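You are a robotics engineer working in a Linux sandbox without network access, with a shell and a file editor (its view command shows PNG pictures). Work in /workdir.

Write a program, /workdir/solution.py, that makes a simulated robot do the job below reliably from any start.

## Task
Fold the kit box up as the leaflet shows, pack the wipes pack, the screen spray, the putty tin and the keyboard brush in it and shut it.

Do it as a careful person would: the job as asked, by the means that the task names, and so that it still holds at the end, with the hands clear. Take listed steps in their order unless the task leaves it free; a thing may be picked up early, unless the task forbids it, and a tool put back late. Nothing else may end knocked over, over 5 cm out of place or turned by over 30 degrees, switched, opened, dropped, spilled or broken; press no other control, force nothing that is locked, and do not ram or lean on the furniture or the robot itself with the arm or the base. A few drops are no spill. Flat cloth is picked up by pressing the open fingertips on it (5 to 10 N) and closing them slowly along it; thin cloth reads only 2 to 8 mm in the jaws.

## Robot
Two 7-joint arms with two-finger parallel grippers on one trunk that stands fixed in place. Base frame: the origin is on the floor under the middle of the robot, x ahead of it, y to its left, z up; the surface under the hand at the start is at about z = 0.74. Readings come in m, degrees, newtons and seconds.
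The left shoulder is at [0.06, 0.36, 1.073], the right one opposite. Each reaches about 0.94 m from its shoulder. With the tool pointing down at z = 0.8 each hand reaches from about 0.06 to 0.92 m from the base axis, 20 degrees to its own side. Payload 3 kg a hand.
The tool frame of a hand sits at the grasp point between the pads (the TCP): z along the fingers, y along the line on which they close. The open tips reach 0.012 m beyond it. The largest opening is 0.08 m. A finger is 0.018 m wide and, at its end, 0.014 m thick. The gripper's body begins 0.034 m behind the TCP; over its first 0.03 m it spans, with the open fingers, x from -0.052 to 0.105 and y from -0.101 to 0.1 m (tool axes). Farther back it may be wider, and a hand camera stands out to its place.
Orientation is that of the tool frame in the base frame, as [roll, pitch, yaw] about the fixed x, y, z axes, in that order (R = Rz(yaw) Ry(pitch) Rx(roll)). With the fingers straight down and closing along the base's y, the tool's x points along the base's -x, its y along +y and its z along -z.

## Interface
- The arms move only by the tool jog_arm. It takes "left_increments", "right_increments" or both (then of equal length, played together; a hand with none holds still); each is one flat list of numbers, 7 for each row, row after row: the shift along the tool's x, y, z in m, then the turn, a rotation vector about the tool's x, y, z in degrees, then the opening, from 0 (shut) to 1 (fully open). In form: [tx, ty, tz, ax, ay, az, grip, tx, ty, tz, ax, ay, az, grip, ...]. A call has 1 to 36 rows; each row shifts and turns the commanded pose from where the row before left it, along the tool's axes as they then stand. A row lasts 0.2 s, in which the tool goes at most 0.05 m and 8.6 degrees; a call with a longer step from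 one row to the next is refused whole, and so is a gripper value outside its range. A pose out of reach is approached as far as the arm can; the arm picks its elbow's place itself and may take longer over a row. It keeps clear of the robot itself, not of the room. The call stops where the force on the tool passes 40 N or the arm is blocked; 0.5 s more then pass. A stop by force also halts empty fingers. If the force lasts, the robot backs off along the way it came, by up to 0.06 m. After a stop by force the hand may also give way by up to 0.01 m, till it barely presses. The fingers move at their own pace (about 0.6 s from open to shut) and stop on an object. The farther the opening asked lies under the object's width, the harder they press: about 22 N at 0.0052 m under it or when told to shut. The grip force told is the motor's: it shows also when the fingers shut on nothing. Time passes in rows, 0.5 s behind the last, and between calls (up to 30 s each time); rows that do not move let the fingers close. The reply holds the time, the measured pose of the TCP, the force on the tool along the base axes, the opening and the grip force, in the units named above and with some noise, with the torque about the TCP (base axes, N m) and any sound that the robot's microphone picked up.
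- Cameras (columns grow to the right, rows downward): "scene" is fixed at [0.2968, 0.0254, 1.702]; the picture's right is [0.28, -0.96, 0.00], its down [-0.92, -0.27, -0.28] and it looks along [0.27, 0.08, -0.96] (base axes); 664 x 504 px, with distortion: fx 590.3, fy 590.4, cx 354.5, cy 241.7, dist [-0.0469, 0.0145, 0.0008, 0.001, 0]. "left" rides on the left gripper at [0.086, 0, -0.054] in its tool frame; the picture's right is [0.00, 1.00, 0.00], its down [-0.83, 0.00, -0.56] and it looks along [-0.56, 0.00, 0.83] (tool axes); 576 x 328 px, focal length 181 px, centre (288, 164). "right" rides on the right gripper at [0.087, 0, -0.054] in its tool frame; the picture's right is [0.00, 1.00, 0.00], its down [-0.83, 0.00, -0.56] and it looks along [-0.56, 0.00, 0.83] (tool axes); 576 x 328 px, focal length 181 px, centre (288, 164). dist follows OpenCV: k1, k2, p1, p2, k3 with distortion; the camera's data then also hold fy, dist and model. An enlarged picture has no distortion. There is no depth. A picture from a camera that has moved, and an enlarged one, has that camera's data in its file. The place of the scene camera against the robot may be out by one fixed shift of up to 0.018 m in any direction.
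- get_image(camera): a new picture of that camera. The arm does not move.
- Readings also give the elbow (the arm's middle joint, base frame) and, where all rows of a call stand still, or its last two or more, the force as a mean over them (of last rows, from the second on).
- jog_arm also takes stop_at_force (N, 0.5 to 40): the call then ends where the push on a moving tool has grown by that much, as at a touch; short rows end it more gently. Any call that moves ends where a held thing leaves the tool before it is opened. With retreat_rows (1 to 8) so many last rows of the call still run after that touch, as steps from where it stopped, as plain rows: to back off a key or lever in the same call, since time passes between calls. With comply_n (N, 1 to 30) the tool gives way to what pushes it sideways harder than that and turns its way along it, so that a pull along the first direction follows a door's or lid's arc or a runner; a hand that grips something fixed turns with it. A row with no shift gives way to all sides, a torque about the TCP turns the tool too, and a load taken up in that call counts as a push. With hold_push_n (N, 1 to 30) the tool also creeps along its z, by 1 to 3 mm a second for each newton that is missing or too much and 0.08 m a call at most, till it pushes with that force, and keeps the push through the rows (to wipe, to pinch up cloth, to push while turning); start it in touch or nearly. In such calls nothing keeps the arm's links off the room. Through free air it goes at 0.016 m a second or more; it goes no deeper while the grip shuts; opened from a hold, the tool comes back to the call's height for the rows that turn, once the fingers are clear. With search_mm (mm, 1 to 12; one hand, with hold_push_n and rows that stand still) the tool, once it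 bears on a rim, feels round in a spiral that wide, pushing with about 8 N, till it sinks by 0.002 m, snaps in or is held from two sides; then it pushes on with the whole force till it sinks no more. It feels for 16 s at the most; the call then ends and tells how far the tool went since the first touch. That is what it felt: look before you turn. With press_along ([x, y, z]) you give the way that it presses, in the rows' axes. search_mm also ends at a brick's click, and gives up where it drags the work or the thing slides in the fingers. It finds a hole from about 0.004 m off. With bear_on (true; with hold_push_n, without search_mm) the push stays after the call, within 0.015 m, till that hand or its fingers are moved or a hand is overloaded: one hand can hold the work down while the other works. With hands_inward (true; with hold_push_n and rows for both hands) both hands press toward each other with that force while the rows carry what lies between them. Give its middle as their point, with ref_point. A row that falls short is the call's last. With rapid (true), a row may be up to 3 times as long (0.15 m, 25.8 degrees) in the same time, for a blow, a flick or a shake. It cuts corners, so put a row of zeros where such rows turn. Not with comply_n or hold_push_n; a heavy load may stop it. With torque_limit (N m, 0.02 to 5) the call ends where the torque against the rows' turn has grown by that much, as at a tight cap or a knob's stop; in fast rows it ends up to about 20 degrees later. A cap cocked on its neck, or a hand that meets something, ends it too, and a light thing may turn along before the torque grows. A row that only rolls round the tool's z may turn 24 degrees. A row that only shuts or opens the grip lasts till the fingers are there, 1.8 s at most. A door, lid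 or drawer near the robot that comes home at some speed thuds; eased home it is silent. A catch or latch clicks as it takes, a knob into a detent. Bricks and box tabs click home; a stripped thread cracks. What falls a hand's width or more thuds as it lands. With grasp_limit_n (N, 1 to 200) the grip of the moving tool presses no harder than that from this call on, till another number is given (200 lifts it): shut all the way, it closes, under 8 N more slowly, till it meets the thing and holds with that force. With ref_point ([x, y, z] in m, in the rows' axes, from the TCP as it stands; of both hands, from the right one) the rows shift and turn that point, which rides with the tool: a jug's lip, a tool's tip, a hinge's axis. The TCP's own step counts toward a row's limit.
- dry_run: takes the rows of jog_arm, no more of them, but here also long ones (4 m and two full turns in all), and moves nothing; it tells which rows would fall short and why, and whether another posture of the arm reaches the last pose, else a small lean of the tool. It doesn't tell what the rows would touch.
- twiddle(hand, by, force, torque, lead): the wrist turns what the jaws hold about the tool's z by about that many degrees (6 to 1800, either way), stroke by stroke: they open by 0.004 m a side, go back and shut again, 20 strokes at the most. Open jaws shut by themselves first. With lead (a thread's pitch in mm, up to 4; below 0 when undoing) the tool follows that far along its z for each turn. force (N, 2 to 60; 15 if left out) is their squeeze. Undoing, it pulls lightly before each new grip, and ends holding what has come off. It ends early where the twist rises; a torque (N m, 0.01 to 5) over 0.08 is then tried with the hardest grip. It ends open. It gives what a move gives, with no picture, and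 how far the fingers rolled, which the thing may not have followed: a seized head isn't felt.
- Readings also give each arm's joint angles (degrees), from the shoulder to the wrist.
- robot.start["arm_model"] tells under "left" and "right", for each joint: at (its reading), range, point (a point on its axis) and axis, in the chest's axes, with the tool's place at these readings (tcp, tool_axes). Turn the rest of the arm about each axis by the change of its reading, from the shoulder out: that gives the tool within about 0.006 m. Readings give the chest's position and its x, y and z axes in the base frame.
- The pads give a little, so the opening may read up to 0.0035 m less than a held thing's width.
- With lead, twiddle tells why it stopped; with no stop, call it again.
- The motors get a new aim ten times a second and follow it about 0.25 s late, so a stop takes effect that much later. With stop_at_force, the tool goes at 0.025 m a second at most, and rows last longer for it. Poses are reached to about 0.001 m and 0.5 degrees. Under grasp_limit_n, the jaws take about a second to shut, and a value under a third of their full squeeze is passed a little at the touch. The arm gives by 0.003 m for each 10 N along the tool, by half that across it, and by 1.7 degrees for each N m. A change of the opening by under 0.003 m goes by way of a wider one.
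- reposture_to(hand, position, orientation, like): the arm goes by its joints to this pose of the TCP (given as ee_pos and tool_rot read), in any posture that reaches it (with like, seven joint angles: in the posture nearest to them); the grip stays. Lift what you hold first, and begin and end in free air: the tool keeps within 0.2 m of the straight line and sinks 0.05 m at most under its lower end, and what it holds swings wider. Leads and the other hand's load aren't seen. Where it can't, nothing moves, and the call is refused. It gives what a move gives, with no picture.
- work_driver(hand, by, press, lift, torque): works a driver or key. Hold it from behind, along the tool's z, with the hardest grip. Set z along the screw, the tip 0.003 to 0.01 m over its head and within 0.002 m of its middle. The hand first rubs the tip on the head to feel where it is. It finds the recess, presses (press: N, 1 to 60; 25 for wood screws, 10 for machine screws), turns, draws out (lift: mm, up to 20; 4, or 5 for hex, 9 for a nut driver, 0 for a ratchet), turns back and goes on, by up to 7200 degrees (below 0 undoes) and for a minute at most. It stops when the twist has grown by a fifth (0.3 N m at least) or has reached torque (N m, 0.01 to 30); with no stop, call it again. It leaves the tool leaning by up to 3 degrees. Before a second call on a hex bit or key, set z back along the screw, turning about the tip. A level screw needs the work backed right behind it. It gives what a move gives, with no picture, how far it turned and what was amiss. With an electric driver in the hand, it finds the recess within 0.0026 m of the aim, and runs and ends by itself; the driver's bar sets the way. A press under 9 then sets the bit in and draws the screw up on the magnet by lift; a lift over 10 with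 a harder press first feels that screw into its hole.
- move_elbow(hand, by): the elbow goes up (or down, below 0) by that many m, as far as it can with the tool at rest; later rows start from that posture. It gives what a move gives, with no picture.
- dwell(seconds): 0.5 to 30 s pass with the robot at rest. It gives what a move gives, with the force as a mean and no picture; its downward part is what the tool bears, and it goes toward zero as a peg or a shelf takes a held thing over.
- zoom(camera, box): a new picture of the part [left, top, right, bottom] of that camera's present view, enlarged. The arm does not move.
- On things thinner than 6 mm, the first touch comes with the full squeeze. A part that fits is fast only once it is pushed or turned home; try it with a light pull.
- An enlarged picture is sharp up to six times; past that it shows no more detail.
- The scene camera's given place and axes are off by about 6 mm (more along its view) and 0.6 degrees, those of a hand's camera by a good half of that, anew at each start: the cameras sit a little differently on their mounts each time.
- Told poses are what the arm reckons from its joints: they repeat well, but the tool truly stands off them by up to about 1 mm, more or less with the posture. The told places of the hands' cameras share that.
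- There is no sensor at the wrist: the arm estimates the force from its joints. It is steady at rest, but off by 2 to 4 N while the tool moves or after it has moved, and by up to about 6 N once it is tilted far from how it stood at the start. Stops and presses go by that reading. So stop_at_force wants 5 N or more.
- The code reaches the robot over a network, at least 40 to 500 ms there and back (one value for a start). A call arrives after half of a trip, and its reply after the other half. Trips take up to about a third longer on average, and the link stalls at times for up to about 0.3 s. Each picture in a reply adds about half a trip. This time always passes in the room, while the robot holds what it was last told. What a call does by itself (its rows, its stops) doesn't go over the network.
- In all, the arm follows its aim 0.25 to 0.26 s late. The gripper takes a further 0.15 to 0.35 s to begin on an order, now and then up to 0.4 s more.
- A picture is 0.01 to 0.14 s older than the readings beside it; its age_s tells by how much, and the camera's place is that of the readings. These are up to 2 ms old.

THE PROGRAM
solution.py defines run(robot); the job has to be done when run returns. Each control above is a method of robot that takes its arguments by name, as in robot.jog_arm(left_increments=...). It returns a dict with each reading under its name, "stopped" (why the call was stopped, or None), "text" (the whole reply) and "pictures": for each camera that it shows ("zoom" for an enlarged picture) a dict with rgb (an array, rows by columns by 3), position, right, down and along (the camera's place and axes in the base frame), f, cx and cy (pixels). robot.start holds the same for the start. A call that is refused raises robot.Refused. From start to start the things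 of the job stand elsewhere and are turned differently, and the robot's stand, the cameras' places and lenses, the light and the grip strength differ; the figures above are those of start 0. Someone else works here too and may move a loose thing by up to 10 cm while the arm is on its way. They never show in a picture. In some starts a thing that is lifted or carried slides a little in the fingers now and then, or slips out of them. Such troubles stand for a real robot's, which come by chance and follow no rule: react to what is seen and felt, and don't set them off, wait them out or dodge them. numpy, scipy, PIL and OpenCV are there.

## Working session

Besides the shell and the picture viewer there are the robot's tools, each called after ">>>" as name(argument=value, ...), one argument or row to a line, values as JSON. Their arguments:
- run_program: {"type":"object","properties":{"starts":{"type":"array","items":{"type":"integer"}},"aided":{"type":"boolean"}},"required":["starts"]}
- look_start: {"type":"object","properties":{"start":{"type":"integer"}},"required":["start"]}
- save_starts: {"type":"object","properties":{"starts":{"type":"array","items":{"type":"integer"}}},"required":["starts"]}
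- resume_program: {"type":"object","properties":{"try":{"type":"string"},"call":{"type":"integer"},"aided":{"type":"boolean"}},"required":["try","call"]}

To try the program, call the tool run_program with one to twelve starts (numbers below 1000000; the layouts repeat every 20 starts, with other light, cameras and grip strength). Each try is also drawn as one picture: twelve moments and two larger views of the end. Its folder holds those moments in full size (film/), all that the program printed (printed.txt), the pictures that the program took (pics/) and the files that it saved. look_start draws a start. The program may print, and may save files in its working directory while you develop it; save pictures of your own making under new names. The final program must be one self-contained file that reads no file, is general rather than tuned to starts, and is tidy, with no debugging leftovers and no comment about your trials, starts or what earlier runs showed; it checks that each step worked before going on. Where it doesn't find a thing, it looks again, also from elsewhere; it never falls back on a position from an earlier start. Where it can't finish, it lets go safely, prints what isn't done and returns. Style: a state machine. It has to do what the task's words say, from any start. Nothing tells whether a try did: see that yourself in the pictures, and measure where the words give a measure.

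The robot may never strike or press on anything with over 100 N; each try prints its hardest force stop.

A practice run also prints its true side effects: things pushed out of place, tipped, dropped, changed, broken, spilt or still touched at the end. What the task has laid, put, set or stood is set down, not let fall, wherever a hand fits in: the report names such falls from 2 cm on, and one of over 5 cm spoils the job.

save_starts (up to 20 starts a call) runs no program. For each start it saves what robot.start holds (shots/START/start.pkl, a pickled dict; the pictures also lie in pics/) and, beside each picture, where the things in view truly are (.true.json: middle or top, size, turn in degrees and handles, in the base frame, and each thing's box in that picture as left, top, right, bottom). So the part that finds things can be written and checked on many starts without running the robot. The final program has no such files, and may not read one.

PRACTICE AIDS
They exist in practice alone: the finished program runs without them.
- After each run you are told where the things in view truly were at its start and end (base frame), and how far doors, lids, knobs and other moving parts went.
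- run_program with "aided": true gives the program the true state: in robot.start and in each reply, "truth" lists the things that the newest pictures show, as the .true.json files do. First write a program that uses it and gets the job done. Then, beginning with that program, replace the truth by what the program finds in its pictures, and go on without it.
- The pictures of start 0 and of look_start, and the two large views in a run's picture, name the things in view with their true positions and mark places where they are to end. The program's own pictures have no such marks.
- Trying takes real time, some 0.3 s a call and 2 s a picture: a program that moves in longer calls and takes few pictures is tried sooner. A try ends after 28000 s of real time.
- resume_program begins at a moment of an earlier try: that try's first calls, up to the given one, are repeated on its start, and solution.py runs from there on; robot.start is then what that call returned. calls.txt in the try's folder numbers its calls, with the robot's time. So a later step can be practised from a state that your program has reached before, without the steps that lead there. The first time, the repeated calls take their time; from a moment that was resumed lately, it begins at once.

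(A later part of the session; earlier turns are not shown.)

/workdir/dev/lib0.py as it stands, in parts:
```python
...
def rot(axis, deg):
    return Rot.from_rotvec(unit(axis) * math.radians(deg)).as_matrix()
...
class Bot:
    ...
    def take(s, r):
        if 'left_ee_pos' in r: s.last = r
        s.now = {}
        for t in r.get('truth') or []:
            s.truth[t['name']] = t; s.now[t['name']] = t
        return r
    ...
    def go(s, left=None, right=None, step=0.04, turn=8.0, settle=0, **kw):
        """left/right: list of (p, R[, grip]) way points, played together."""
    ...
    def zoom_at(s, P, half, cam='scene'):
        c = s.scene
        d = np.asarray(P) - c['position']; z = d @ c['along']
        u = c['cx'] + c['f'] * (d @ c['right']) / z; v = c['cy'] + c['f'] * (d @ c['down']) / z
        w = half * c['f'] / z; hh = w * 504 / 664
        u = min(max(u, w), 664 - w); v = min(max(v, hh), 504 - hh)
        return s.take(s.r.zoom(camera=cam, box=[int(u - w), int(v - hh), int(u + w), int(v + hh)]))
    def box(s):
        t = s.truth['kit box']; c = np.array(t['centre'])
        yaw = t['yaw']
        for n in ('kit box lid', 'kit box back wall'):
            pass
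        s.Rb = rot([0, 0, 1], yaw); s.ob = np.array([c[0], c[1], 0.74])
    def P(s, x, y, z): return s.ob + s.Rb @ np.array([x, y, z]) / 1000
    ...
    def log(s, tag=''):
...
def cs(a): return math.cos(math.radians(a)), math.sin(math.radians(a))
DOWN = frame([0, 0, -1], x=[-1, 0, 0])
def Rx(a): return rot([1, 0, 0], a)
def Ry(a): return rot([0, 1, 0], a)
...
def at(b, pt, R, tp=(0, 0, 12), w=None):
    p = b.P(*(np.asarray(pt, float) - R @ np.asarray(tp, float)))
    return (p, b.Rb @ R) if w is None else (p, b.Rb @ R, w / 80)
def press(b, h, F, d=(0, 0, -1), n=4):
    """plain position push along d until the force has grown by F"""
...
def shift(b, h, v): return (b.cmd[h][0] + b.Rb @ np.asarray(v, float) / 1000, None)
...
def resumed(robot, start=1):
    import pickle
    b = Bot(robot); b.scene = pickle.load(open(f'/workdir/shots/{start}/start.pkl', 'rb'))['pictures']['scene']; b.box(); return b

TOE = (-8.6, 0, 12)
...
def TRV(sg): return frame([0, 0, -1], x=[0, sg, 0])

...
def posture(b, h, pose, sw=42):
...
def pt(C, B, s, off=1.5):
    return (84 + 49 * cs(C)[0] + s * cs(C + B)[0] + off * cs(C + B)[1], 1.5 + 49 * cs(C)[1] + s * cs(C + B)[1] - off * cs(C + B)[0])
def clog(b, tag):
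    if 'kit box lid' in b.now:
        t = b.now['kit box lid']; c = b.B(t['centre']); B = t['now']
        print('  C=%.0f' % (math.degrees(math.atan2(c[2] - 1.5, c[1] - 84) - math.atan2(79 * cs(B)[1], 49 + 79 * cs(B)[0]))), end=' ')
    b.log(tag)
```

>>> resume_program(
  try="036_start1",
  call=128,
  aided=true,
)

```text
start 1: the program ran to its end; ended at 452 s after 53 calls; force stops 2, the hardest at 47 N; side effects: kit box front is still touched; kit box roll is still touched; kit box left dust is still touched; picture: runs/051_start1/film.png
truly, at the start (base frame, m): kit box middle [0.563, 0.041, 0.741], turned -6.0 degrees; wipes pack middle [0.794, 0.116, 0.75], turned 81.0 degrees; kit box inside top [0.563, 0.043, 0.743], turned -6.0 degrees; screen spray middle [0.781, 0.29, 0.75], turned 24.0 degrees; putty tin middle [0.743, -0.104, 0.75], turned -140.0 degrees; keyboard brush middle [0.803, -0.006, 0.749], turned -148.0 degrees; kit box inner wall middle [0.546, -0.122, 0.741], turned to 0.0 degrees (shut 90.0, open 0.0); kit box wall top middle [0.549, -0.095, 0.741], turned to -0.0 degrees (shut 90.0, open 0.0); kit box front wall middle [0.552, -0.067, 0.741], turned to -0.0 degrees (shut 90.0, open 0.0); kit box left front ear middle [0.449, -0.057, 0.741], turned to -0.0 degrees (shut 90.0, open 0.0); kit box lid middle [0.586, 0.252, 0.741], turned to 0.0 degrees (shut 90.0, open 0.0); kit box lid flap middle [0.596, 0.351, 0.741], turned to 0.0 degrees (shut 90.0, open 0.0); kit box right front ear middle [0.655, -0.079, 0.741], turned to -0.0 degrees (shut 90.0, open 0.0); kit box right lid wing middle [0.679, 0.246, 0.741], turned to 0.0 degrees (shut 90.0, open 0.0); kit box left lid wing middle [0.493, 0.265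, 0.741], turned to 0.0 degrees (shut 90.0, open 0.0); kit box back wall middle [0.575, 0.149, 0.741], turned to -0.0 degrees (shut 90.0, open 0.0)
truly, at the end (base frame, m): kit box middle [0.579, 0.034, 0.741], turned -8.0 degrees; wipes pack middle [0.794, 0.116, 0.75], turned 81.0 degrees; kit box inside top [0.58, 0.036, 0.743], turned -8.0 degrees; screen spray middle [0.781, 0.29, 0.75], turned 24.0 degrees; putty tin middle [0.743, -0.104, 0.75], turned -140.0 degrees; keyboard brush middle [0.803, -0.006, 0.749], turned -148.0 degrees; kit box wall top middle [0.569, -0.046, 0.792], turned to 73.1 degrees (shut 90.0, open 0.0); kit box lid flap middle [0.57, -0.038, 0.804], turned to 98.4 degrees (shut 90.0, open 0.0); kit box front wall middle [0.568, -0.049, 0.766], turned to 89.8 degrees (shut 90.0, open 0.0); kit box inner wall middle [0.569, -0.043, 0.768], turned to 105.7 degrees (shut 90.0, open 0.0); kit box left lid wing middle [0.487, 0.048, 0.807], turned to 4.6 degrees (shut 90.0, open 0.0); kit box left front ear middle [0.519, -0.039, 0.767], turned to 90.1 degrees (shut 90.0, open 0.0); kit box right front ear middle [0.619, -0.053, 0.767], turned to 89.7 degrees (shut 90.0, open 0.0); kit box lid middle [0.58, 0.039, 0.807], turned to 76.3 degrees (shut 90.0, open 0.0); kit box left side middle [0.5, 0.045, 0.766], turned to 88.3 degrees (shut 90.0, open 0.0); kit box left back ear middle [0.535, 0.11, 0.767], turned to 113.9 degrees (shut 90.0, open 0.0)
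truly, parts that move: kit box inner wall turns from 90 (shut) to 0 (open) degrees: 0 at the start, 0 to 106 on the way, 105.7 at the end; kit box wall top turns from 90 (shut) to 0 (open) degrees: -0 at the start, -0 to 93.8 on the way, 73.1 at the end; kit box front wall turns from 90 (shut) to 0 (open) degrees: -0 at the start, -0 to 90.7 on the way, 89.8 at the end; kit box left front ear turns from 90 (shut) to 0 (open) degrees: -0 at the start, -0 to 127.7 on the way, 90.1 at the end; kit box lid turns from 90 (shut) to 0 (open) degrees: 0 at the start, -2.3 to 76.3 on the way, 76.3 at the end; kit box lid flap turns from 90 (shut) to 0 (open) degrees: 0 at the start, 0 to 172 on the way, 98.4 at the end; kit box right front ear turns from 90 (shut) to 0 (open) degrees: -0 at the start, -4.3 to 120.9 on the way, 89.7 at the end; kit box right lid wing turns from 90 (shut) to 0 (open) degrees: 0 at the start, -0.1 to 172 on the way, 93 at the end
L [  0.6 -80.7  37.5] F[-0.2 -1.2  1.3] w9 | R [  -0.8 -330.5  210.6] F[-0.2  1.3  0.3] w80 | fw=90 iw=94 lbe=88 lfe=90 ls=89 rbe=89 rfe=90 rs=89 wt=86 box[0. 0. 2.] yaw-6 tilt0
free t=420 | L [  0.4 -80.4 116.7] F[ 0.8 -0.4  0.7] w32 | R [  -0.9 -330.4  210.6] F[ 1.  -0.8  0.1] w80 | bw=34 fw=89 iw=94 lbe=87 lfe=90 ls=89 rbe=88 rfe=90 rs=89 wt=85 box[-1.1  0.9  1. ] yaw-6 tilt0
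stand t=433 | L [ -0.1 319.2 241.8] F[ 0.2 -1.5  1.3] w80 | R [ -0.7 -92.7  60.1] F[-1.5 -1.5 25.4] w80 | fw=90 iw=94 lbe=87 lfe=90 ls=89 flap=98 rbe=88 rfe=90 rs=89 wt=85 box[0. 0. 1.] yaw-6 tilt0
  C=34 under t=437 | L [-83.1 261.7 114.4] F[ 1.3 -1.6  0. ] w80 | R [ -0.9 -92.3  60.3] F[-2.8 -2.8 25.6] w80 | fw=90 iw=94 lfe=90 llw=44 ls=89 l=-1 flap=98 rfe=90 rs=89 wt=85 box[0. 0. 1.] yaw-6 tilt0
  C=87 93 t=440 | L [-86.4  82.1 148.3] F[ 2.4 -0.3  1.8] w80 | R [ -0.8 -92.2  60.1] F[-2.6 -2.1 24.4] w80 | fw=90 iw=94 lfe=90 llw=44 ls=89 l=6 flap=98 rfe=90 rs=89 wt=85 box[0. 0. 1.] yaw-6 tilt0
   swivel [6, 52] [-18.4, 9.8, 37.5, 145.9, 103.7, 39.7, -152.1] [-38.4, 63.8, 56.6, 123.9, -64.1, 16.2, -25.6]
  C=88 x95 t=442 | L [-64.   79.6 148.4] F[-1.7 -1.3 -0.1] w80 | R [ -0.7 -92.3  60. ] F[-2.  -1.9 24. ] w80 | fw=90 iw=94 lbe=89 lfe=90 llw=54 ls=89 l=6 flap=98 rfe=90 wt=85 box[1.  0.1 2. ] yaw-6 tilt0
  C=90 x75 t=444 | L [-43.9  76.2 147.2] F[-1.8  0.5  1.2] w80 | R [  0.2 -92.5  58.3] F[ 1.3 -2.3 17.7] w80 | fw=90 iw=94 lbe=90 lfe=90 llw=60 ls=89 l=16 flap=98 rfe=90 wt=85 box[4.8 2.5 3. ] yaw-8 tilt1
  C=90 B25 t=445 | L [-43.2  44.1 139.3] F[-2.4  0.9 -0.8] w80 | R [  0.5 -93.4  58. ] F[ 0.1 -3.2 16.2] w80 | fw=90 iw=94 lbe=90 lfe=90 llw=56 ls=89 l=37 flap=98 rfe=90 wt=85 box[7.5 4.8 6. ] yaw-10 tilt3
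  C=91 B40 t=447 | L [-45.6  25.9 129. ] F[-8.9 10.2 10.7] w80 | R [  1.7 -93.9  57.7] F[ 3.  -6.5 15.6] w80 | fw=90 iw=94 lbe=100 lfe=90 llw=51 ls=89 l=47 flap=98 rfe=90 wt=85 box[6.8 2.7 4. ] yaw-9 tilt2
   ! ['stopped in row 3 (left hand): the force on the tool passed its limit at 40 N (the readings are from after the stop); the commanded pose is now the measured one']
  C=92 B50 t=449 | L [-44.3  18.7 124.6] F[0.1 1.  0. ] w80 | R [  4.8 -96.4  58.3] F[ 1.6 -2.7  2.4] w80 | fw=90 iw=102 lbe=105 lfe=90 llw=41 ls=89 l=51 flap=98 rfe=90 wt=77 box[11.1 -0.8  2. ] yaw-8 tilt0
  C=93 B60 t=451 | L [-44.    1.1  99.5] F[-4.1  3.8  4.1] w80 | R [  5.4 -97.1  58.6] F[ 2.9 -1.9  2.9] w79 | fw=90 iw=106 lbe=120 lfe=90 llw=5 ls=88 l=76 flap=98 rfe=90 wt=73 box[16.3 -2.3  1. ] yaw-8 tilt0
```

```bash
cd /workdir; tail -12 runs/051_start1/calls.txt | tr '\n' ';'; cat > dev/e34.py <<'EOF'

def run(robot):
    b = resumed(robot)
    b.zoom_at(b.P(0, 40, 80), 0.1); b.box()
    def V(C, B, s, xb, lam, beta=21.7):
        c, sn = cs(C + B); u = np.array([0, c, sn]); y, z = pt(C, B, s, 1.5 - 80 * cs(beta)[1])
        return at(b, (xb, y, z), rot(u, beta) @ Rx(-lam) @ TRV(1), (-8.6, -40, 12), 80)
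    b.go(left=[V(90, 15, 100, -118, 60), V(90, 30, 100, -118, 60)], step=0.02, settle=1); clog(b, 'B30')
    b.go(left=[V(90, 30, 100, -95, 60)], step=0.01, settle=1); clog(b, 'x95')
    b.go(left=[V(90, 30, 100, -75, 60)], step=0.01, settle=1); clog(b, 'x75')
    if b.now['kit box left lid wing']['now'] < 85: return
    for B in (45, 55, 65):
        b.go(left=[V(90, B, 100, -75, 90 - B)], step=0.01, settle=1, stop_at_force=12); clog(b, f'B{B}')
    def f(y, z, lam): return at(b, (0, y, z), Rx(-lam) @ TRV(1), TOE, 80)
    on = lambda C, B, s, lam: f(*pt(C, B, s), lam)
    b.go(left=[V(90, 65, 100, -85, 25, 12), V(90, 65, 100, -85, 25, 0)], step=0.01, settle=1); clog(b, 'level')
    b.go(left=[V(90, B, 100, -85, 15, 0) for B in (70, 75, 80, 85)], step=0.005, settle=1); clog(b, '85')
    b.go(left=[V(90, 90, 100, -85, 15, 0)], step=0.005, settle=1); clog(b, '90')
    b.go(left=[shift(b, 'left', (0, 0, 10))], step=0.004, settle=1); clog(b, 'up10')
    b.go(left=[shift(b, 'left', (0, 30, 100))], step=0.02, settle=1); clog(b, 'up')
    b.go(right=[shift(b, 'right', (0, -3, 8)), shift(b, 'right', (0, -60, 80))], step=0.02)
    b.take(robot.dwell(seconds=30)); b.zoom_at(b.P(0, 0, 40), 0.12); clog(b, '30s')
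EOF
cat dev/lib0.py dev/e34.py > solution.py
```

```text
170 433.2 s jog_arm;171 433.6 s zoom;172 437.2 s jog_arm;173 440.3 s jog_arm;174 441.9 s jog_arm;175 443.6 s jog_arm;176 445.4 s jog_arm;177 447.1 s jog_arm;178 448.8 s jog_arm;179 450.6 s jog_arm;180 451.0 s zoom;181 451.5 s get_image;
```

>>> resume_program(
  try="051_start1",
  call=173,
  aided=true,
)

```text
start 1: the program ran to its end; ended at 443 s after 4 calls; force stops 0; side effects: kit box front is still touched; kit box roll is still touched; kit box left dust is still touched; picture: runs/052_start1/film.png
truly, at the start (base frame, m): kit box middle [0.563, 0.041, 0.741], turned -6.0 degrees; wipes pack middle [0.794, 0.116, 0.75], turned 81.0 degrees; kit box inside top [0.563, 0.043, 0.743], turned -6.0 degrees; screen spray middle [0.781, 0.29, 0.75], turned 24.0 degrees; putty tin middle [0.743, -0.104, 0.75], turned -140.0 degrees; keyboard brush middle [0.803, -0.006, 0.749], turned -148.0 degrees; kit box inner wall middle [0.546, -0.122, 0.741], turned to 0.0 degrees (shut 90.0, open 0.0); kit box wall top middle [0.549, -0.095, 0.741], turned to -0.0 degrees (shut 90.0, open 0.0); kit box front wall middle [0.552, -0.067, 0.741], turned to -0.0 degrees (shut 90.0, open 0.0); kit box left front ear middle [0.449, -0.057, 0.741], turned to -0.0 degrees (shut 90.0, open 0.0); kit box lid middle [0.586, 0.252, 0.741], turned to 0.0 degrees (shut 90.0, open 0.0); kit box lid flap middle [0.596, 0.351, 0.741], turned to 0.0 degrees (shut 90.0, open 0.0); kit box right front ear middle [0.655, -0.079, 0.741], turned to -0.0 degrees (shut 90.0, open 0.0); kit box right lid wing middle [0.679, 0.246, 0.741], turned to 0.0 degrees (shut 90.0, open 0.0); kit box left lid wing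 middle [0.493, 0.265, 0.741], turned to 0.0 degrees (shut 90.0, open 0.0); kit box back wall middle [0.575, 0.149, 0.741], turned to -0.0 degrees (shut 90.0, open 0.0)
truly, at the end (base frame, m): kit box middle [0.566, 0.038, 0.742], turned -7.0 degrees; wipes pack middle [0.794, 0.116, 0.75], turned 81.0 degrees; kit box inside top [0.567, 0.04, 0.743], turned -7.0 degrees; screen spray middle [0.781, 0.29, 0.75], turned 24.0 degrees; putty tin middle [0.743, -0.104, 0.75], turned -140.0 degrees; keyboard brush middle [0.803, -0.006, 0.749], turned -148.0 degrees; kit box wall top middle [0.557, -0.042, 0.791], turned to 85.0 degrees (shut 90.0, open 0.0); kit box front wall middle [0.556, -0.046, 0.766], turned to 90.0 degrees (shut 90.0, open 0.0); kit box left lid wing middle [0.494, 0.072, 0.852], turned to 84.4 degrees (shut 90.0, open 0.0); kit box inner wall middle [0.557, -0.039, 0.767], turned to 94.2 degrees (shut 90.0, open 0.0); kit box lid middle [0.571, 0.08, 0.859], turned to 30.1 degrees (shut 90.0, open 0.0); kit box lid flap middle [0.565, 0.025, 0.914], turned to 98.4 degrees (shut 90.0, open 0.0); kit box left back ear middle [0.524, 0.124, 0.767], turned to 90.1 degrees (shut 90.0, open 0.0); kit box left side middle [0.488, 0.047, 0.767], turned to 89.0 degrees (shut 90.0, open 0.0); kit box right lid wing middle [0.642, 0.054, 0.852], turned to 93.0 degrees (shut 90.0, open 0.0); kit box back wall middle [0.576, 0.121, 0.767], turned to 90.5 degrees (shut 90.0, open 0.0)
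truly, parts that move: kit box inner wall turns from 90 (shut) to 0 (open) degrees: 0 at the start, 0 to 94.7 on the way, 94.2 at the end; kit box wall top turns from 90 (shut) to 0 (open) degrees: -0 at the start, -0 to 86 on the way, 85 at the end; kit box front wall turns from 90 (shut) to 0 (open) degrees: -0 at the start, -0 to 90.5 on the way, 90 at the end; kit box left front ear turns from 90 (shut) to 0 (open) degrees: -0 at the start, -0 to 90.1 on the way, 89.6 at the end; kit box lid turns from 90 (shut) to 0 (open) degrees: 0 at the start, -1 to 30.1 on the way, 30.1 at the end; kit box lid flap turns from 90 (shut) to 0 (open) degrees: 0 at the start, 0 to 172 on the way, 98.4 at the end; kit box right front ear turns from 90 (shut) to 0 (open) degrees: -0 at the start, -0 to -0 on the way, -0 at the end; kit box right lid wing turns from 90 (shut) to 0 (open) degrees: 0 at the start, 0 to 172 on the way, 93 at the end
  C=91 B30 t=440 | L [-84.9  36.7 129.1] F[2.1 0.9 1.4] w80 | R [ -1.9 -91.6  59.9] F[-2.5 -1.5 24. ] w80 | fw=90 iw=94 lbe=90 lfe=90 llw=44 ls=89 l=29 flap=98 rs=89 wt=85 box[0. 0. 2.] yaw-6 tilt0
  C=90 x95 t=442 | L [-62.9  36.4 129.6] F[-1.3 -1.  -0.7] w80 | R [ -1.5 -91.8  59.8] F[-1.6 -1.6 23.9] w80 | fw=90 iw=94 lbe=90 lfe=90 llw=55 ls=89 l=29 flap=98 rs=89 wt=85 box[-0.1  1.   2. ] yaw-6 tilt0
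  C=90 x75 t=443 | L [-43.4  36.6 129.2] F[-4.3 -1.8 -1.1] w80 | R [ -1.2 -91.8  59.5] F[ 0.2 -1.9 22.6] w80 | fw=90 iw=94 lbe=90 lfe=90 llw=84 ls=89 l=30 flap=98 rlw=93 wt=85 box[1.9 1.2 2. ] yaw-7 tilt0
```

```bash
cd /workdir; sed -i 's/-75, /-70, /g' dev/e34.py; cat dev/lib0.py dev/e34.py > solution.py
```

```text
(no output)
```

>>> resume_program(
  try="051_start1",
  call=173,
  aided=true,
)

```text
start 1: the program ran to its end; ended at 493 s after 15 calls; force stops 0; side effects: none; picture: runs/053_start1/film.png
truly, at the start (base frame, m): kit box middle [0.563, 0.041, 0.741], turned -6.0 degrees; wipes pack middle [0.794, 0.116, 0.75], turned 81.0 degrees; kit box inside top [0.563, 0.043, 0.743], turned -6.0 degrees; screen spray middle [0.781, 0.29, 0.75], turned 24.0 degrees; putty tin middle [0.743, -0.104, 0.75], turned -140.0 degrees; keyboard brush middle [0.803, -0.006, 0.749], turned -148.0 degrees; kit box inner wall middle [0.546, -0.122, 0.741], turned to 0.0 degrees (shut 90.0, open 0.0); kit box wall top middle [0.549, -0.095, 0.741], turned to -0.0 degrees (shut 90.0, open 0.0); kit box front wall middle [0.552, -0.067, 0.741], turned to -0.0 degrees (shut 90.0, open 0.0); kit box left front ear middle [0.449, -0.057, 0.741], turned to -0.0 degrees (shut 90.0, open 0.0); kit box lid middle [0.586, 0.252, 0.741], turned to 0.0 degrees (shut 90.0, open 0.0); kit box lid flap middle [0.596, 0.351, 0.741], turned to 0.0 degrees (shut 90.0, open 0.0); kit box right front ear middle [0.655, -0.079, 0.741], turned to -0.0 degrees (shut 90.0, open 0.0); kit box right lid wing middle [0.679, 0.246, 0.741], turned to 0.0 degrees (shut 90.0, open 0.0); kit box left lid wing middle [0.493, 0.265, 0.741], turned to 0.0 degrees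 (shut 90.0, open 0.0); kit box back wall middle [0.575, 0.149, 0.741], turned to -0.0 degrees (shut 90.0, open 0.0)
truly, at the end (base frame, m): kit box middle [0.567, 0.037, 0.741], turned -8.0 degrees; wipes pack middle [0.794, 0.116, 0.75], turned 81.0 degrees; kit box inside top [0.567, 0.039, 0.743], turned -8.0 degrees; screen spray middle [0.781, 0.29, 0.75], turned 24.0 degrees; putty tin middle [0.743, -0.104, 0.75], turned -140.0 degrees; keyboard brush middle [0.803, -0.006, 0.749], turned -148.0 degrees; kit box wall top middle [0.556, -0.043, 0.791], turned to 85.0 degrees (shut 90.0, open 0.0); kit box front wall middle [0.556, -0.047, 0.766], turned to 89.4 degrees (shut 90.0, open 0.0); kit box inner wall middle [0.557, -0.04, 0.767], turned to 94.2 degrees (shut 90.0, open 0.0); kit box lid flap middle [0.557, -0.033, 0.767], turned to 98.4 degrees (shut 90.0, open 0.0); kit box lid middle [0.568, 0.042, 0.788], turned to 91.2 degrees (shut 90.0, open 0.0); kit box right front ear middle [0.606, -0.05, 0.766], turned to 89.6 degrees (shut 90.0, open 0.0); kit box left lid wing middle [0.493, 0.049, 0.769], turned to 87.8 degrees (shut 90.0, open 0.0); kit box left side middle [0.488, 0.048, 0.766], turned to 89.3 degrees (shut 90.0, open 0.0); kit box left back ear middle [0.526, 0.124, 0.766], turned to 89.8 degrees (shut 90.0, open 0.0); kit box back wall middle [0.578, 0.12, 0.766], turned to 90.4 degrees (shut 90.0, open 0.0)
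truly, parts that move: kit box inner wall turns from 90 (shut) to 0 (open) degrees: 0 at the start, 0 to 94.2 on the way, 94.2 at the end; kit box wall top turns from 90 (shut) to 0 (open) degrees: -0 at the start, -0 to 85 on the way, 85 at the end; kit box front wall turns from 90 (shut) to 0 (open) degrees: -0 at the start, -0 to 90.3 on the way, 89.4 at the end; kit box left front ear turns from 90 (shut) to 0 (open) degrees: -0 at the start, -0 to -0 on the way, -0 at the end; kit box lid turns from 90 (shut) to 0 (open) degrees: 0 at the start, 0 to 91.2 on the way, 91.2 at the end; kit box lid flap turns from 90 (shut) to 0 (open) degrees: 0 at the start, 0 to 98.4 on the way, 98.4 at the end; kit box right front ear turns from 90 (shut) to 0 (open) degrees: -0 at the start, -0 to 89.6 on the way, 89.6 at the end; kit box right lid wing turns from 90 (shut) to 0 (open) degrees: 0 at the start, 0 to 93 on the way, 92.9 at the end
  C=91 B30 t=440 | L [-84.9  36.7 129.1] F[2.1 0.9 1.4] w80 | R [ -1.9 -91.6  59.9] F[-2.5 -1.5 24. ] w80 | bw=90 fw=90 iw=94 lbe=90 llw=44 ls=89 l=29 flap=98 rs=89 wt=85 box[0. 0. 2.] yaw-6 tilt0
  C=90 x95 t=442 | L [-62.9  36.4 129.6] F[-1.3 -1.  -0.7] w80 | R [ -1.5 -91.8  59.8] F[-1.6 -1.6 23.9] w80 | bw=90 fw=90 iw=94 lbe=90 llw=55 ls=89 l=29 flap=98 rs=89 wt=85 box[-0.1  1.   2. ] yaw-6 tilt0
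  C=90 x75 t=443 | L [-38.9  36.4 128.9] F[-4.2 -0.8  0.4] w80 | R [ -1.  -91.9  59.3] F[ 1.1 -1.6 22.3] w80 | bw=90 fw=90 iw=94 lbe=90 llw=92 ls=89 l=30 flap=98 rlw=93 wt=85 box[2.9 1.3 2. ] yaw-7 tilt0
  C=90 B45 t=445 | L [-38.4  17.8 114.2] F[-2.9  2.5  1. ] w80 | R [ -0.9 -92.1  59.2] F[ 0.4 -2.8 22.3] w80 | bw=90 fw=90 iw=94 lbe=90 llw=93 ls=89 l=45 flap=98 rlw=93 wt=85 box[2.9 1.3 3. ] yaw-7 tilt1
  C=90 B55 t=447 | L [-38.6   8.3 101.9] F[-3.7  0.1 -0.2] w80 | R [ -0.8 -92.   59.1] F[ 1.2 -3.1 21.4] w80 | bw=90 fw=90 iw=94 lbe=90 llw=93 ls=89 l=55 flap=98 rlw=93 wt=85 box[3.9 1.4 2. ] yaw-7 tilt1
  C=90 B65 t=449 | L [-38.4   0.4  88.1] F[-4.   1.1  0.4] w80 | R [ -0.7 -92.   59.1] F[ 1.5 -2.3 20.7] w80 | bw=90 fw=90 iw=94 lbe=90 llw=93 ls=89 l=64 flap=98 rlw=93 wt=85 box[3.9 1.4 2. ] yaw-7 tilt0
  C=90 level t=452 | L [-44.3   6.6 102.4] F[-0.  -0.9  1.1] w80 | R [ -0.6 -91.9  59. ] F[ 1.3 -1.9 21. ] w80 | bw=90 fw=90 iw=94 lbe=90 llw=87 ls=89 l=65 flap=98 rlw=93 wt=85 box[3.9 1.4 2. ] yaw-7 tilt0
  C=90 85 t=454 | L [-44.3  -4.4  71.1] F[1.1 0.7 3.4] w80 | R [ -0.6 -91.9  59. ] F[ 1.4 -1.7 20.8] w80 | bw=90 fw=90 iw=94 lbe=90 llw=88 ls=89 l=86 flap=98 rlw=93 wt=85 box[3.9 1.4 1. ] yaw-7 tilt0
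  C=90 90 t=456 | L [-44.3  -4.8  63. ] F[ 0.7 -0.7  4.7] w80 | R [ -0.6 -91.8  59. ] F[ 1.6 -1.4 20.7] w80 | bw=90 fw=90 iw=94 lbe=90 llw=88 ls=89 l=91 flap=98 rlw=93 wt=85 box[3.9 1.4 1. ] yaw-7 tilt0
  C=90 up10 t=457 | L [-44.5  -4.8  72. ] F[ 1.1 -1.4 -0.2] w80 | R [ -0.6 -91.8  59. ] F[ 1.2 -1.8 20.5] w80 | bw=90 fw=90 iw=94 lbe=90 llw=88 ls=89 l=91 flap=98 rlw=93 wt=85 box[3.9 1.4 1. ] yaw-7 tilt0
  C=90 up t=460 | L [-45.1  25.3 171.8] F[ 0.9 -1.5 -0.3] w80 | R [ -0.7 -91.9  59. ] F[ 0.3 -2.1 20.8] w80 | fw=90 iw=94 lbe=90 llw=88 ls=89 l=91 flap=98 rlw=93 rs=89 wt=85 box[3.8 2.4 1. ] yaw-7 tilt0
  C=90 30s t=493 | L [-44.7  25.2 171.5] F[-0.2 -1.  -0.3] w80 | R [  -2.6 -150.2  130.1] F[-0.3 -0.1 -0.8] w80 | bw=90 fw=89 iw=94 lbe=90 llw=88 ls=89 l=91 flap=98 rfe=90 wt=85 box[3.  0.3 1. ] yaw-8 tilt0
```

```bash
cd /workdir; cat > dev/e35.py <<'EOF'

def run(robot):
    b = Bot(robot); b.scene = robot.start['pictures']['scene']; b.box()
    b.zoom_at(b.P(0, 0, 0), 0.11)
    b.go(right=at(b, (0, -330, 220), DOWN))
    posture(b, 'left', at(b, (0, 100, 200), TRV(1)), 45)
    h = 'left'; hx = 78.8; L = 49.5; p = 38
    for sg, G in ((1, 12), (-1, 18)):
        def f(g, w, z, cmd=None):
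            return at(b, (sg * (hx - p), 0, z), Ry(-sg * g) @ TRV(1), (0, -sg * (w / 2 + 14.3), 12), w if cmd is None else cmd)
        def E(th):
            x, z = L * cs(th)[0] + 1.5 * cs(th)[1] + p, 1.5 + L * cs(th)[1] - 1.5 * cs(th)[0] - 3
            return math.degrees(math.atan2(z, x)), math.hypot(x, z)
        b.go(left=[f(-1.5, 80, 70), f(-1.5, 80, 5)], settle=1, grasp_limit_n=200)
        press(b, h, 28); z = 5 + (b.cmd[h][0][2] - f(-1.5, 80, 5)[0][2]) * 1000
        b.log(f'pressed z={z:.1f}'); print(b.Rb.T @ b.last['left_wrist_torque'] * 100)
        b.go(left=[f(-1.5, 73, z, 0)], settle=4, grasp_limit_n=G); b.log('shut'); print(b.Rb.T @ b.last['left_wrist_torque'] * 100, b.last['left_grasp_force'])
        b.go(left=[f(E(t)[0] + 2.5, E(t)[1] - 14.3, z, 0) for t in (8, 20)], settle=1); b.log('20')
        b.go(left=[f(E(t)[0] + 2.5, E(t)[1] - 14.3, z, 0) for t in (32, 45)], settle=1); b.log('45')
        b.go(left=[f(20, 78, z + 3), f(10, 80, z + 10), f(0, 80, 70)], settle=1); b.log('rel'); b.box()
EOF
cat dev/lib0.py dev/e35.py > solution.py
```

```text
(no output)
```

>>> run_program(
  starts=[1],
  aided=true,
)

```text
start 1: the program ran to its end; ended at 35 s after 19 calls; force stops 1, the hardest at 40 N; side effects: none; picture: runs/054_start1/film.png
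truly, at the start (base frame, m): kit box middle [0.563, 0.041, 0.741], turned -6.0 degrees; wipes pack middle [0.794, 0.116, 0.75], turned 81.0 degrees; kit box inside top [0.563, 0.043, 0.743], turned -6.0 degrees; screen spray middle [0.781, 0.29, 0.75], turned 24.0 degrees; putty tin middle [0.743, -0.104, 0.75], turned -140.0 degrees; keyboard brush middle [0.803, -0.006, 0.749], turned -148.0 degrees; kit box inner wall middle [0.546, -0.122, 0.741], turned to 0.0 degrees (shut 90.0, open 0.0); kit box wall top middle [0.549, -0.095, 0.741], turned to -0.0 degrees (shut 90.0, open 0.0); kit box front wall middle [0.552, -0.067, 0.741], turned to -0.0 degrees (shut 90.0, open 0.0); kit box left front ear middle [0.449, -0.057, 0.741], turned to -0.0 degrees (shut 90.0, open 0.0); kit box lid middle [0.586, 0.252, 0.741], turned to 0.0 degrees (shut 90.0, open 0.0); kit box lid flap middle [0.596, 0.351, 0.741], turned to 0.0 degrees (shut 90.0, open 0.0); kit box right front ear middle [0.655, -0.079, 0.741], turned to -0.0 degrees (shut 90.0, open 0.0); kit box right lid wing middle [0.679, 0.246, 0.741], turned to 0.0 degrees (shut 90.0, open 0.0); kit box left lid wing middle [0.493, 0.265, 0.741], turned to 0.0 degrees (shut 90.0, open 0.0); kit box back wall middle [0.575, 0.149, 0.741], turned to -0.0 degrees (shut 90.0, open 0.0)
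truly, at the end (base frame, m): kit box middle [0.573, 0.038, 0.741], turned -5.0 degrees; wipes pack middle [0.794, 0.116, 0.75], turned 81.0 degrees; kit box inside top [0.574, 0.04, 0.743], turned -5.0 degrees; screen spray middle [0.781, 0.29, 0.75], turned 24.0 degrees; putty tin middle [0.743, -0.104, 0.75], turned -140.0 degrees; keyboard brush middle [0.803, -0.006, 0.749], turned -148.0 degrees; kit box left side middle [0.47, 0.048, 0.742], turned to 0.5 degrees (shut 90.0, open 0.0); kit box left front ear middle [0.46, -0.062, 0.742], turned to 0.0 degrees (shut 90.0, open 0.0); kit box left back ear middle [0.481, 0.156, 0.742], turned to 0.3 degrees (shut 90.0, open 0.0); kit box front wall middle [0.563, -0.07, 0.742], turned to 0.0 degrees (shut 90.0, open 0.0); kit box back wall middle [0.584, 0.146, 0.742], turned to 0.0 degrees (shut 90.0, open 0.0); kit box wall top middle [0.56, -0.098, 0.742], turned to 0.0 degrees (shut 90.0, open 0.0); kit box inner wall middle [0.558, -0.125, 0.742], turned to 0.0 degrees (shut 90.0, open 0.0); kit box right side middle [0.677, 0.028, 0.742], turned to 0.2 degrees (shut 90.0, open 0.0); kit box right front ear middle [0.666, -0.081, 0.742], turned to 0.0 degrees (shut 90.0, open 0.0); kit box right back ear middle [0.687, 0.136, 0.742], turned to 0.2 degrees (shut 90.0, open 0.0)
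truly, parts that move: kit box inner wall turns from 90 (shut) to 0 (open) degrees: 0 at the start, 0 to 0 on the way, 0 at the end; kit box wall top turns from 90 (shut) to 0 (open) degrees: -0 at the start, -0 to -0 on the way, 0 at the end; kit box front wall turns from 90 (shut) to 0 (open) degrees: -0 at the start, -0 to 0.1 on the way, 0 at the end; kit box left front ear turns from 90 (shut) to 0 (open) degrees: -0 at the start, -0 to -0 on the way, 0 at the end; kit box lid turns from 90 (shut) to 0 (open) degrees: 0 at the start, 0 to 0 on the way, 0 at the end; kit box lid flap turns from 90 (shut) to 0 (open) degrees: 0 at the start, 0 to 0 on the way, 0 at the end; kit box right front ear turns from 90 (shut) to 0 (open) degrees: -0 at the start, -0 to -0 on the way, 0 at the end; kit box right lid wing turns from 90 (shut) to 0 (open) degrees: 0 at the start, 0 to 0.1 on the way, 0.1 at the end
   posture left [-49.9  44.9  80.8 120.3 -51.4  63.  -39.1] [-49.4, 42.5, 79.6, 120.4, -49.4, 61.5, -40.2] 5.4 None
pressed z=-8.7 t=13 | L [95.4 -0.9 13.5] F[-10.1   5.   26.2] w80 | R [  -0.4 -330.1  232.3] F[-0.5  0.5  0.8] w80 |  box[0. 0. 1.] yaw-6 tilt0
[13.8 31.6  4. ]
shut t=15 | L [94.9 -1.4 13.7] F[ 0.5  1.7 22.8] w73 | R [  -0.1 -330.2  232.2] F[-0.3  0.6  1.1] w80 |  box[ 3.1 -0.7  1. ] yaw-6 tilt0
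[14.8 31.7 -4. ] 9.9
20 t=17 | L [86.8 -2.7 19.8] F[-1.9 -1.3  7.7] w38 | R [   0.  -330.3  232.1] F[0.3 0.4 1.1] w80 |  box[16.2 -1.3  1. ] yaw-5 tilt0
45 t=18 | L [78.4 -0.8 22.7] F[ 0.5 -0.9 -2.6] w0 | R [   0.4 -330.1  232. ] F[ 1.   0.7 -0.5] w80 |  box[26.4 -2.3  1. ] yaw-4 tilt0
rel t=21 | L [93.7 -0.9 82.4] F[-0.8 -0.8  0.3] w80 | R [   0.3 -329.9  232.1] F[ 0.2  0.1 -0.5] w80 |  box[23.3 -1.6  1. ] yaw-4 tilt0
pressed z=-7.8 t=28 | L [-95.4  -1.   13.7] F[-6.3  6.8 30. ] w79 | R [ -35.2 -327.5  232.4] F[0.6 0.  0.4] w80 |  box[0. 0. 1.] yaw-4 tilt0
[ 7.7 18.6  9. ]
   ! ['stopped in row 3 (left hand): the force on the tool passed its limit at 40 N (the readings are from after the stop); the commanded pose is now the measured one']
shut t=30 | L [-92.7  -2.   13.8] F[-1.6 -0.4  3.7] w64 | R [ -34.7 -327.5  232.1] F[-0.2 -0.1  0.4] w80 | ls=0 box[ 4.1 -0.7  1. ] yaw-4 tilt0
[-9.   0.4  7. ] 0.1
20 t=31 | L [-83.   -0.1  20.2] F[ 4.3 -3.   7.2] w40 | R [ -34.8 -327.6  232.2] F[ 0.1 -0.3  1.2] w80 | ls=0 box[-4.  -0.3  1. ] yaw-5 tilt0
45 t=33 | L [-77.6   1.   23.4] F[ 0.9 -1.6  1.7] w1 | R [ -34.7 -327.7  232.1] F[ 0.1 -1.   0.2] w80 | ls=0 box[-18.   -0.3   1. ] yaw-6 tilt0
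rel t=35 | L [-94.3   1.1  81.3] F[ 0.3 -1.9 -1. ] w80 | R [ -34.7 -327.4  232.1] F[ 0.4  0.2 -0.1] w80 | ls=0 box[-13.    0.1   1. ] yaw-5 tilt0
```

```bash
cd /workdir; cat > dev/e36.py <<'EOF'

def run(robot):
    b = resumed(robot)
    b.zoom_at(b.P(0, 0, 0), 0.11); b.box()
    h = 'left'; hx = 78.8; L = 49.5; p = 38
    for sg, G in ((1, 18), (-1, 40)):
        def f(g, w, z, cmd=None):
            return at(b, (sg * (hx - p), 0, z), Ry(-sg * g) @ TRV(1), (0, -sg * (w / 2 + 14.3), 12), w if cmd is None else cmd)
        b.go(left=[f(-1.5, 77, 70), f(-1.5, 77, 4), f(-1.5, 77, -3)], settle=1, grasp_limit_n=200)
        b.log('pressed')
        b.go(left=[f(-1.5, 73, -3, 0)], settle=4, grasp_limit_n=G); b.log('shut'); print(b.Rb.T @ b.last['left_wrist_torque'] * 100, b.last['left_grasp_force'])
        for g, w, z in ((0, 73, -5), (1.5, 73, -5), (3, 73, -5), (8, 72.5, -5), (16, 70.5, -5), (25, 67, -5)):
            b.go(left=[f(g, w, z, 0)], settle=1); b.log(f'g{g}'); print('     ', b.Rb.T @ b.last['left_wrist_torque'] * 100, b.last['left_grasp_force'])
            if b.last['left_width'] < 0.06: break
        b.go(left=[f(g, 78, 0), f(10, 80, 10), f(0, 80, 70)], settle=1); b.log('rel'); b.box()
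EOF
cat dev/lib0.py dev/e36.py > solution.py
```

```text
(no output)
```

>>> resume_program(
  try="054_start1",
  call=3,
  aided=true,
)

```text
start 1: the program ran to its end; ended at 22 s after 9 calls; force stops 3, the hardest at 40 N; side effects: none; picture: runs/055_start1/film.png
truly, at the start (base frame, m): kit box middle [0.563, 0.041, 0.741], turned -6.0 degrees; wipes pack middle [0.794, 0.116, 0.75], turned 81.0 degrees; kit box inside top [0.563, 0.043, 0.743], turned -6.0 degrees; screen spray middle [0.781, 0.29, 0.75], turned 24.0 degrees; putty tin middle [0.743, -0.104, 0.75], turned -140.0 degrees; keyboard brush middle [0.803, -0.006, 0.749], turned -148.0 degrees; kit box inner wall middle [0.546, -0.122, 0.741], turned to 0.0 degrees (shut 90.0, open 0.0); kit box wall top middle [0.549, -0.095, 0.741], turned to -0.0 degrees (shut 90.0, open 0.0); kit box front wall middle [0.552, -0.067, 0.741], turned to -0.0 degrees (shut 90.0, open 0.0); kit box left front ear middle [0.449, -0.057, 0.741], turned to -0.0 degrees (shut 90.0, open 0.0); kit box lid middle [0.586, 0.252, 0.741], turned to 0.0 degrees (shut 90.0, open 0.0); kit box lid flap middle [0.596, 0.351, 0.741], turned to 0.0 degrees (shut 90.0, open 0.0); kit box right front ear middle [0.655, -0.079, 0.741], turned to -0.0 degrees (shut 90.0, open 0.0); kit box right lid wing middle [0.679, 0.246, 0.741], turned to 0.0 degrees (shut 90.0, open 0.0); kit box left lid wing middle [0.493, 0.265, 0.741], turned to 0.0 degrees (shut 90.0, open 0.0); kit box back wall middle [0.575, 0.149, 0.741], turned to -0.0 degrees (shut 90.0, open 0.0)
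truly, at the end (base frame, m): kit box middle [0.561, 0.042, 0.742], turned -7.0 degrees; wipes pack middle [0.794, 0.116, 0.75], turned 81.0 degrees; kit box inside top [0.561, 0.043, 0.743], turned -7.0 degrees; screen spray middle [0.781, 0.29, 0.75], turned 24.0 degrees; putty tin middle [0.743, -0.104, 0.75], turned -140.0 degrees; keyboard brush middle [0.803, -0.006, 0.749], turned -148.0 degrees; kit box left side middle [0.458, 0.054, 0.742], turned to 0.2 degrees (shut 90.0, open 0.0); kit box left back ear middle [0.471, 0.161, 0.742], turned to 1.1 degrees (shut 90.0, open 0.0); kit box left front ear middle [0.445, -0.055, 0.742], turned to 0.7 degrees (shut 90.0, open 0.0); kit box back wall middle [0.574, 0.15, 0.742], turned to -0.0 degrees (shut 90.0, open 0.0); kit box front wall middle [0.548, -0.066, 0.742], turned to 0.1 degrees (shut 90.0, open 0.0); kit box wall top middle [0.545, -0.094, 0.742], turned to -0.0 degrees (shut 90.0, open 0.0); kit box inner wall middle [0.542, -0.121, 0.742], turned to -0.1 degrees (shut 90.0, open 0.0); kit box right side middle [0.664, 0.029, 0.742], turned to 0.1 degrees (shut 90.0, open 0.0); kit box left lid wing middle [0.494, 0.267, 0.742], turned to 0.2 degrees (shut 90.0, open 0.0); folded teal t-shirt middle [0.614, -0.379, 0.769], turned -89.0 degrees
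truly, parts that move: kit box inner wall turns from 90 (shut) to 0 (open) degrees: 0 at the start, -0.1 to 0 on the way, -0.1 at the end; kit box wall top turns from 90 (shut) to 0 (open) degrees: -0 at the start, -0.1 to -0 on the way, -0 at the end; kit box front wall turns from 90 (shut) to 0 (open) degrees: -0 at the start, -0 to 0.4 on the way, 0.1 at the end; kit box left front ear turns from 90 (shut) to 0 (open) degrees: -0 at the start, -0 to 0.7 on the way, 0.7 at the end; kit box lid turns from 90 (shut) to 0 (open) degrees: 0 at the start, 0 to 0 on the way, 0 at the end; kit box lid flap turns from 90 (shut) to 0 (open) degrees: 0 at the start, 0 to 0 on the way, 0 at the end; kit box right front ear turns from 90 (shut) to 0 (open) degrees: -0 at the start, -0 to 0.9 on the way, 0.9 at the end; kit box right lid wing turns from 90 (shut) to 0 (open) degrees: 0 at the start, 0 to 0.1 on the way, 0.1 at the end
pressed t=9 | L [94.8 -1.3 13.5] F[-2.   1.6 12.7] w78 | R [   0.2 -330.2  232.1] F[0.2 0.1 0.3] w80 |  box[1.  0.1 1. ] yaw-6 tilt0
shut t=10 | L [94.3 -1.  14.2] F[ 5.3 -0.1 12. ] w45 | R [   0.3 -330.3  232. ] F[ 0.2 -0.1  0.7] w80 | rs=1 box[-11.3   1.8   1. ] yaw-7 tilt0
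[ 13.4  44.6 -17. ] 7.5
g0 t=12 | L [92.2 -2.3 14.8] F[-4.1  1.8 16.5] w0 | R [   0.1 -330.2  232.2] F[-0.6 -0.1  1. ] w80 | rbe=1 rfe=1 box[-13.2   1.6   1. ] yaw-7 tilt0
      [  1.6  23.3 -13. ] 14.9
rel t=14 | L [94.4 -0.8 82.3] F[ 0.1 -0.2 -0.4] w80 | R [   0.4 -330.2  232. ] F[-0.8 -0.6  1.2] w80 | rbe=1 rfe=1 box[-15.2   1.4   1. ] yaw-7 tilt0
   ! ['stopped in row 10 (left hand): the force on the tool passed its limit at 40 N (the readings are from after the stop); the commanded pose is now the measured one']
pressed t=17 | L [-94.6  -1.3  14.1] F[-0.4 -0.   4.7] w77 | R [  21.6 -331.4  231.9] F[ 1.  -0.2  0.5] w80 | rfe=1 box[0. 0. 1.] yaw-7 tilt0
   ! ['stopped in row 3 (left hand): the force on the tool passed its limit at 40 N (the readings are from after the stop); the commanded pose is now the measured one']
shut t=18 | L [-90.2  -1.6  14.7] F[-0.8 -0.1  2. ] w37 | R [  21.4 -331.4  231.9] F[ 1.   0.1 -0.8] w80 |  box[20.1  0.5  1. ] yaw-7 tilt0
[10.8  2.3  2. ] 0.3
   ! ['stopped in row 2 (left hand): the force on the tool passed its limit at 40 N (the readings are from after the stop); the commanded pose is now the measured one']
g0 t=20 | L [-88.7  -1.5  15.9] F[ 0.9 -2.7  2.4] w23 | R [  21.5 -331.1  231.9] F[ 0.7 -0.3 -0.5] w80 | lbe=1 lfe=1 box[20.1  0.5  2. ] yaw-7 tilt0
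      [13.6 20.8 -5. ] 1.6
rel t=22 | L [-96.6   0.1  80.4] F[ 1.1 -0.6 -0.5] w80 | R [  21.4 -331.2  231.9] F[ 0.3 -0.6  0.4] w80 | lbe=1 lfe=1 box[13.1 -0.4  2. ] yaw-7 tilt0
```

```bash
cd /workdir; cat > dev/e36.py <<'EOF'

def run(robot):
    b = resumed(robot)
    b.zoom_at(b.P(0, 0, 0), 0.11); b.box()
    h = 'left'; hx = 78.8; L = 49.5; p = 38
    for sg, G, g0 in ((1, 16, -0.8), (-1, 22, -0.8)):
        def f(g, w, z, cmd=None):
            return at(b, (sg * (hx - p), 0, z), Ry(-sg * g) @ TRV(1), (0, -sg * (w / 2 + 14.3), 12), w if cmd is None else cmd)
        b.go(left=[f(g0, 76, 70), f(g0, 76, 12), f(g0, 76, 4)], settle=1, grasp_limit_n=200)
        press(b, h, 28); z = 4 + (b.cmd[h][0][2] - f(g0, 76, 4)[0][2]) * 1000
        b.log(f'pressed {z:.1f}'); print('     ', b.Rb.T @ b.last['left_wrist_torque'] * 100)
        b.go(left=[f(g0, 75, z, 0)], settle=4, grasp_limit_n=G); b.log('shut'); print('     ', b.Rb.T @ b.last['left_wrist_torque'] * 100, b.last['left_grasp_force'])
        for g, w in ((0.5, 74), (2, 74), (4, 74), (8, 73), (16, 71), (25, 67)):
            b.go(left=[f(g, w, z, 0)], settle=1); b.log(f'g{g}'); print('     ', b.Rb.T @ b.last['left_wrist_torque'] * 100, b.last['left_grasp_force'])
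            if b.last['left_width'] < 0.06: break
        b.go(left=[f(g, 78, 0), f(10, 80, 10), f(0, 80, 70)], settle=1); b.log('rel'); b.box()
EOF
cat dev/lib0.py dev/e36.py > solution.py
```

```text
(no output)
```

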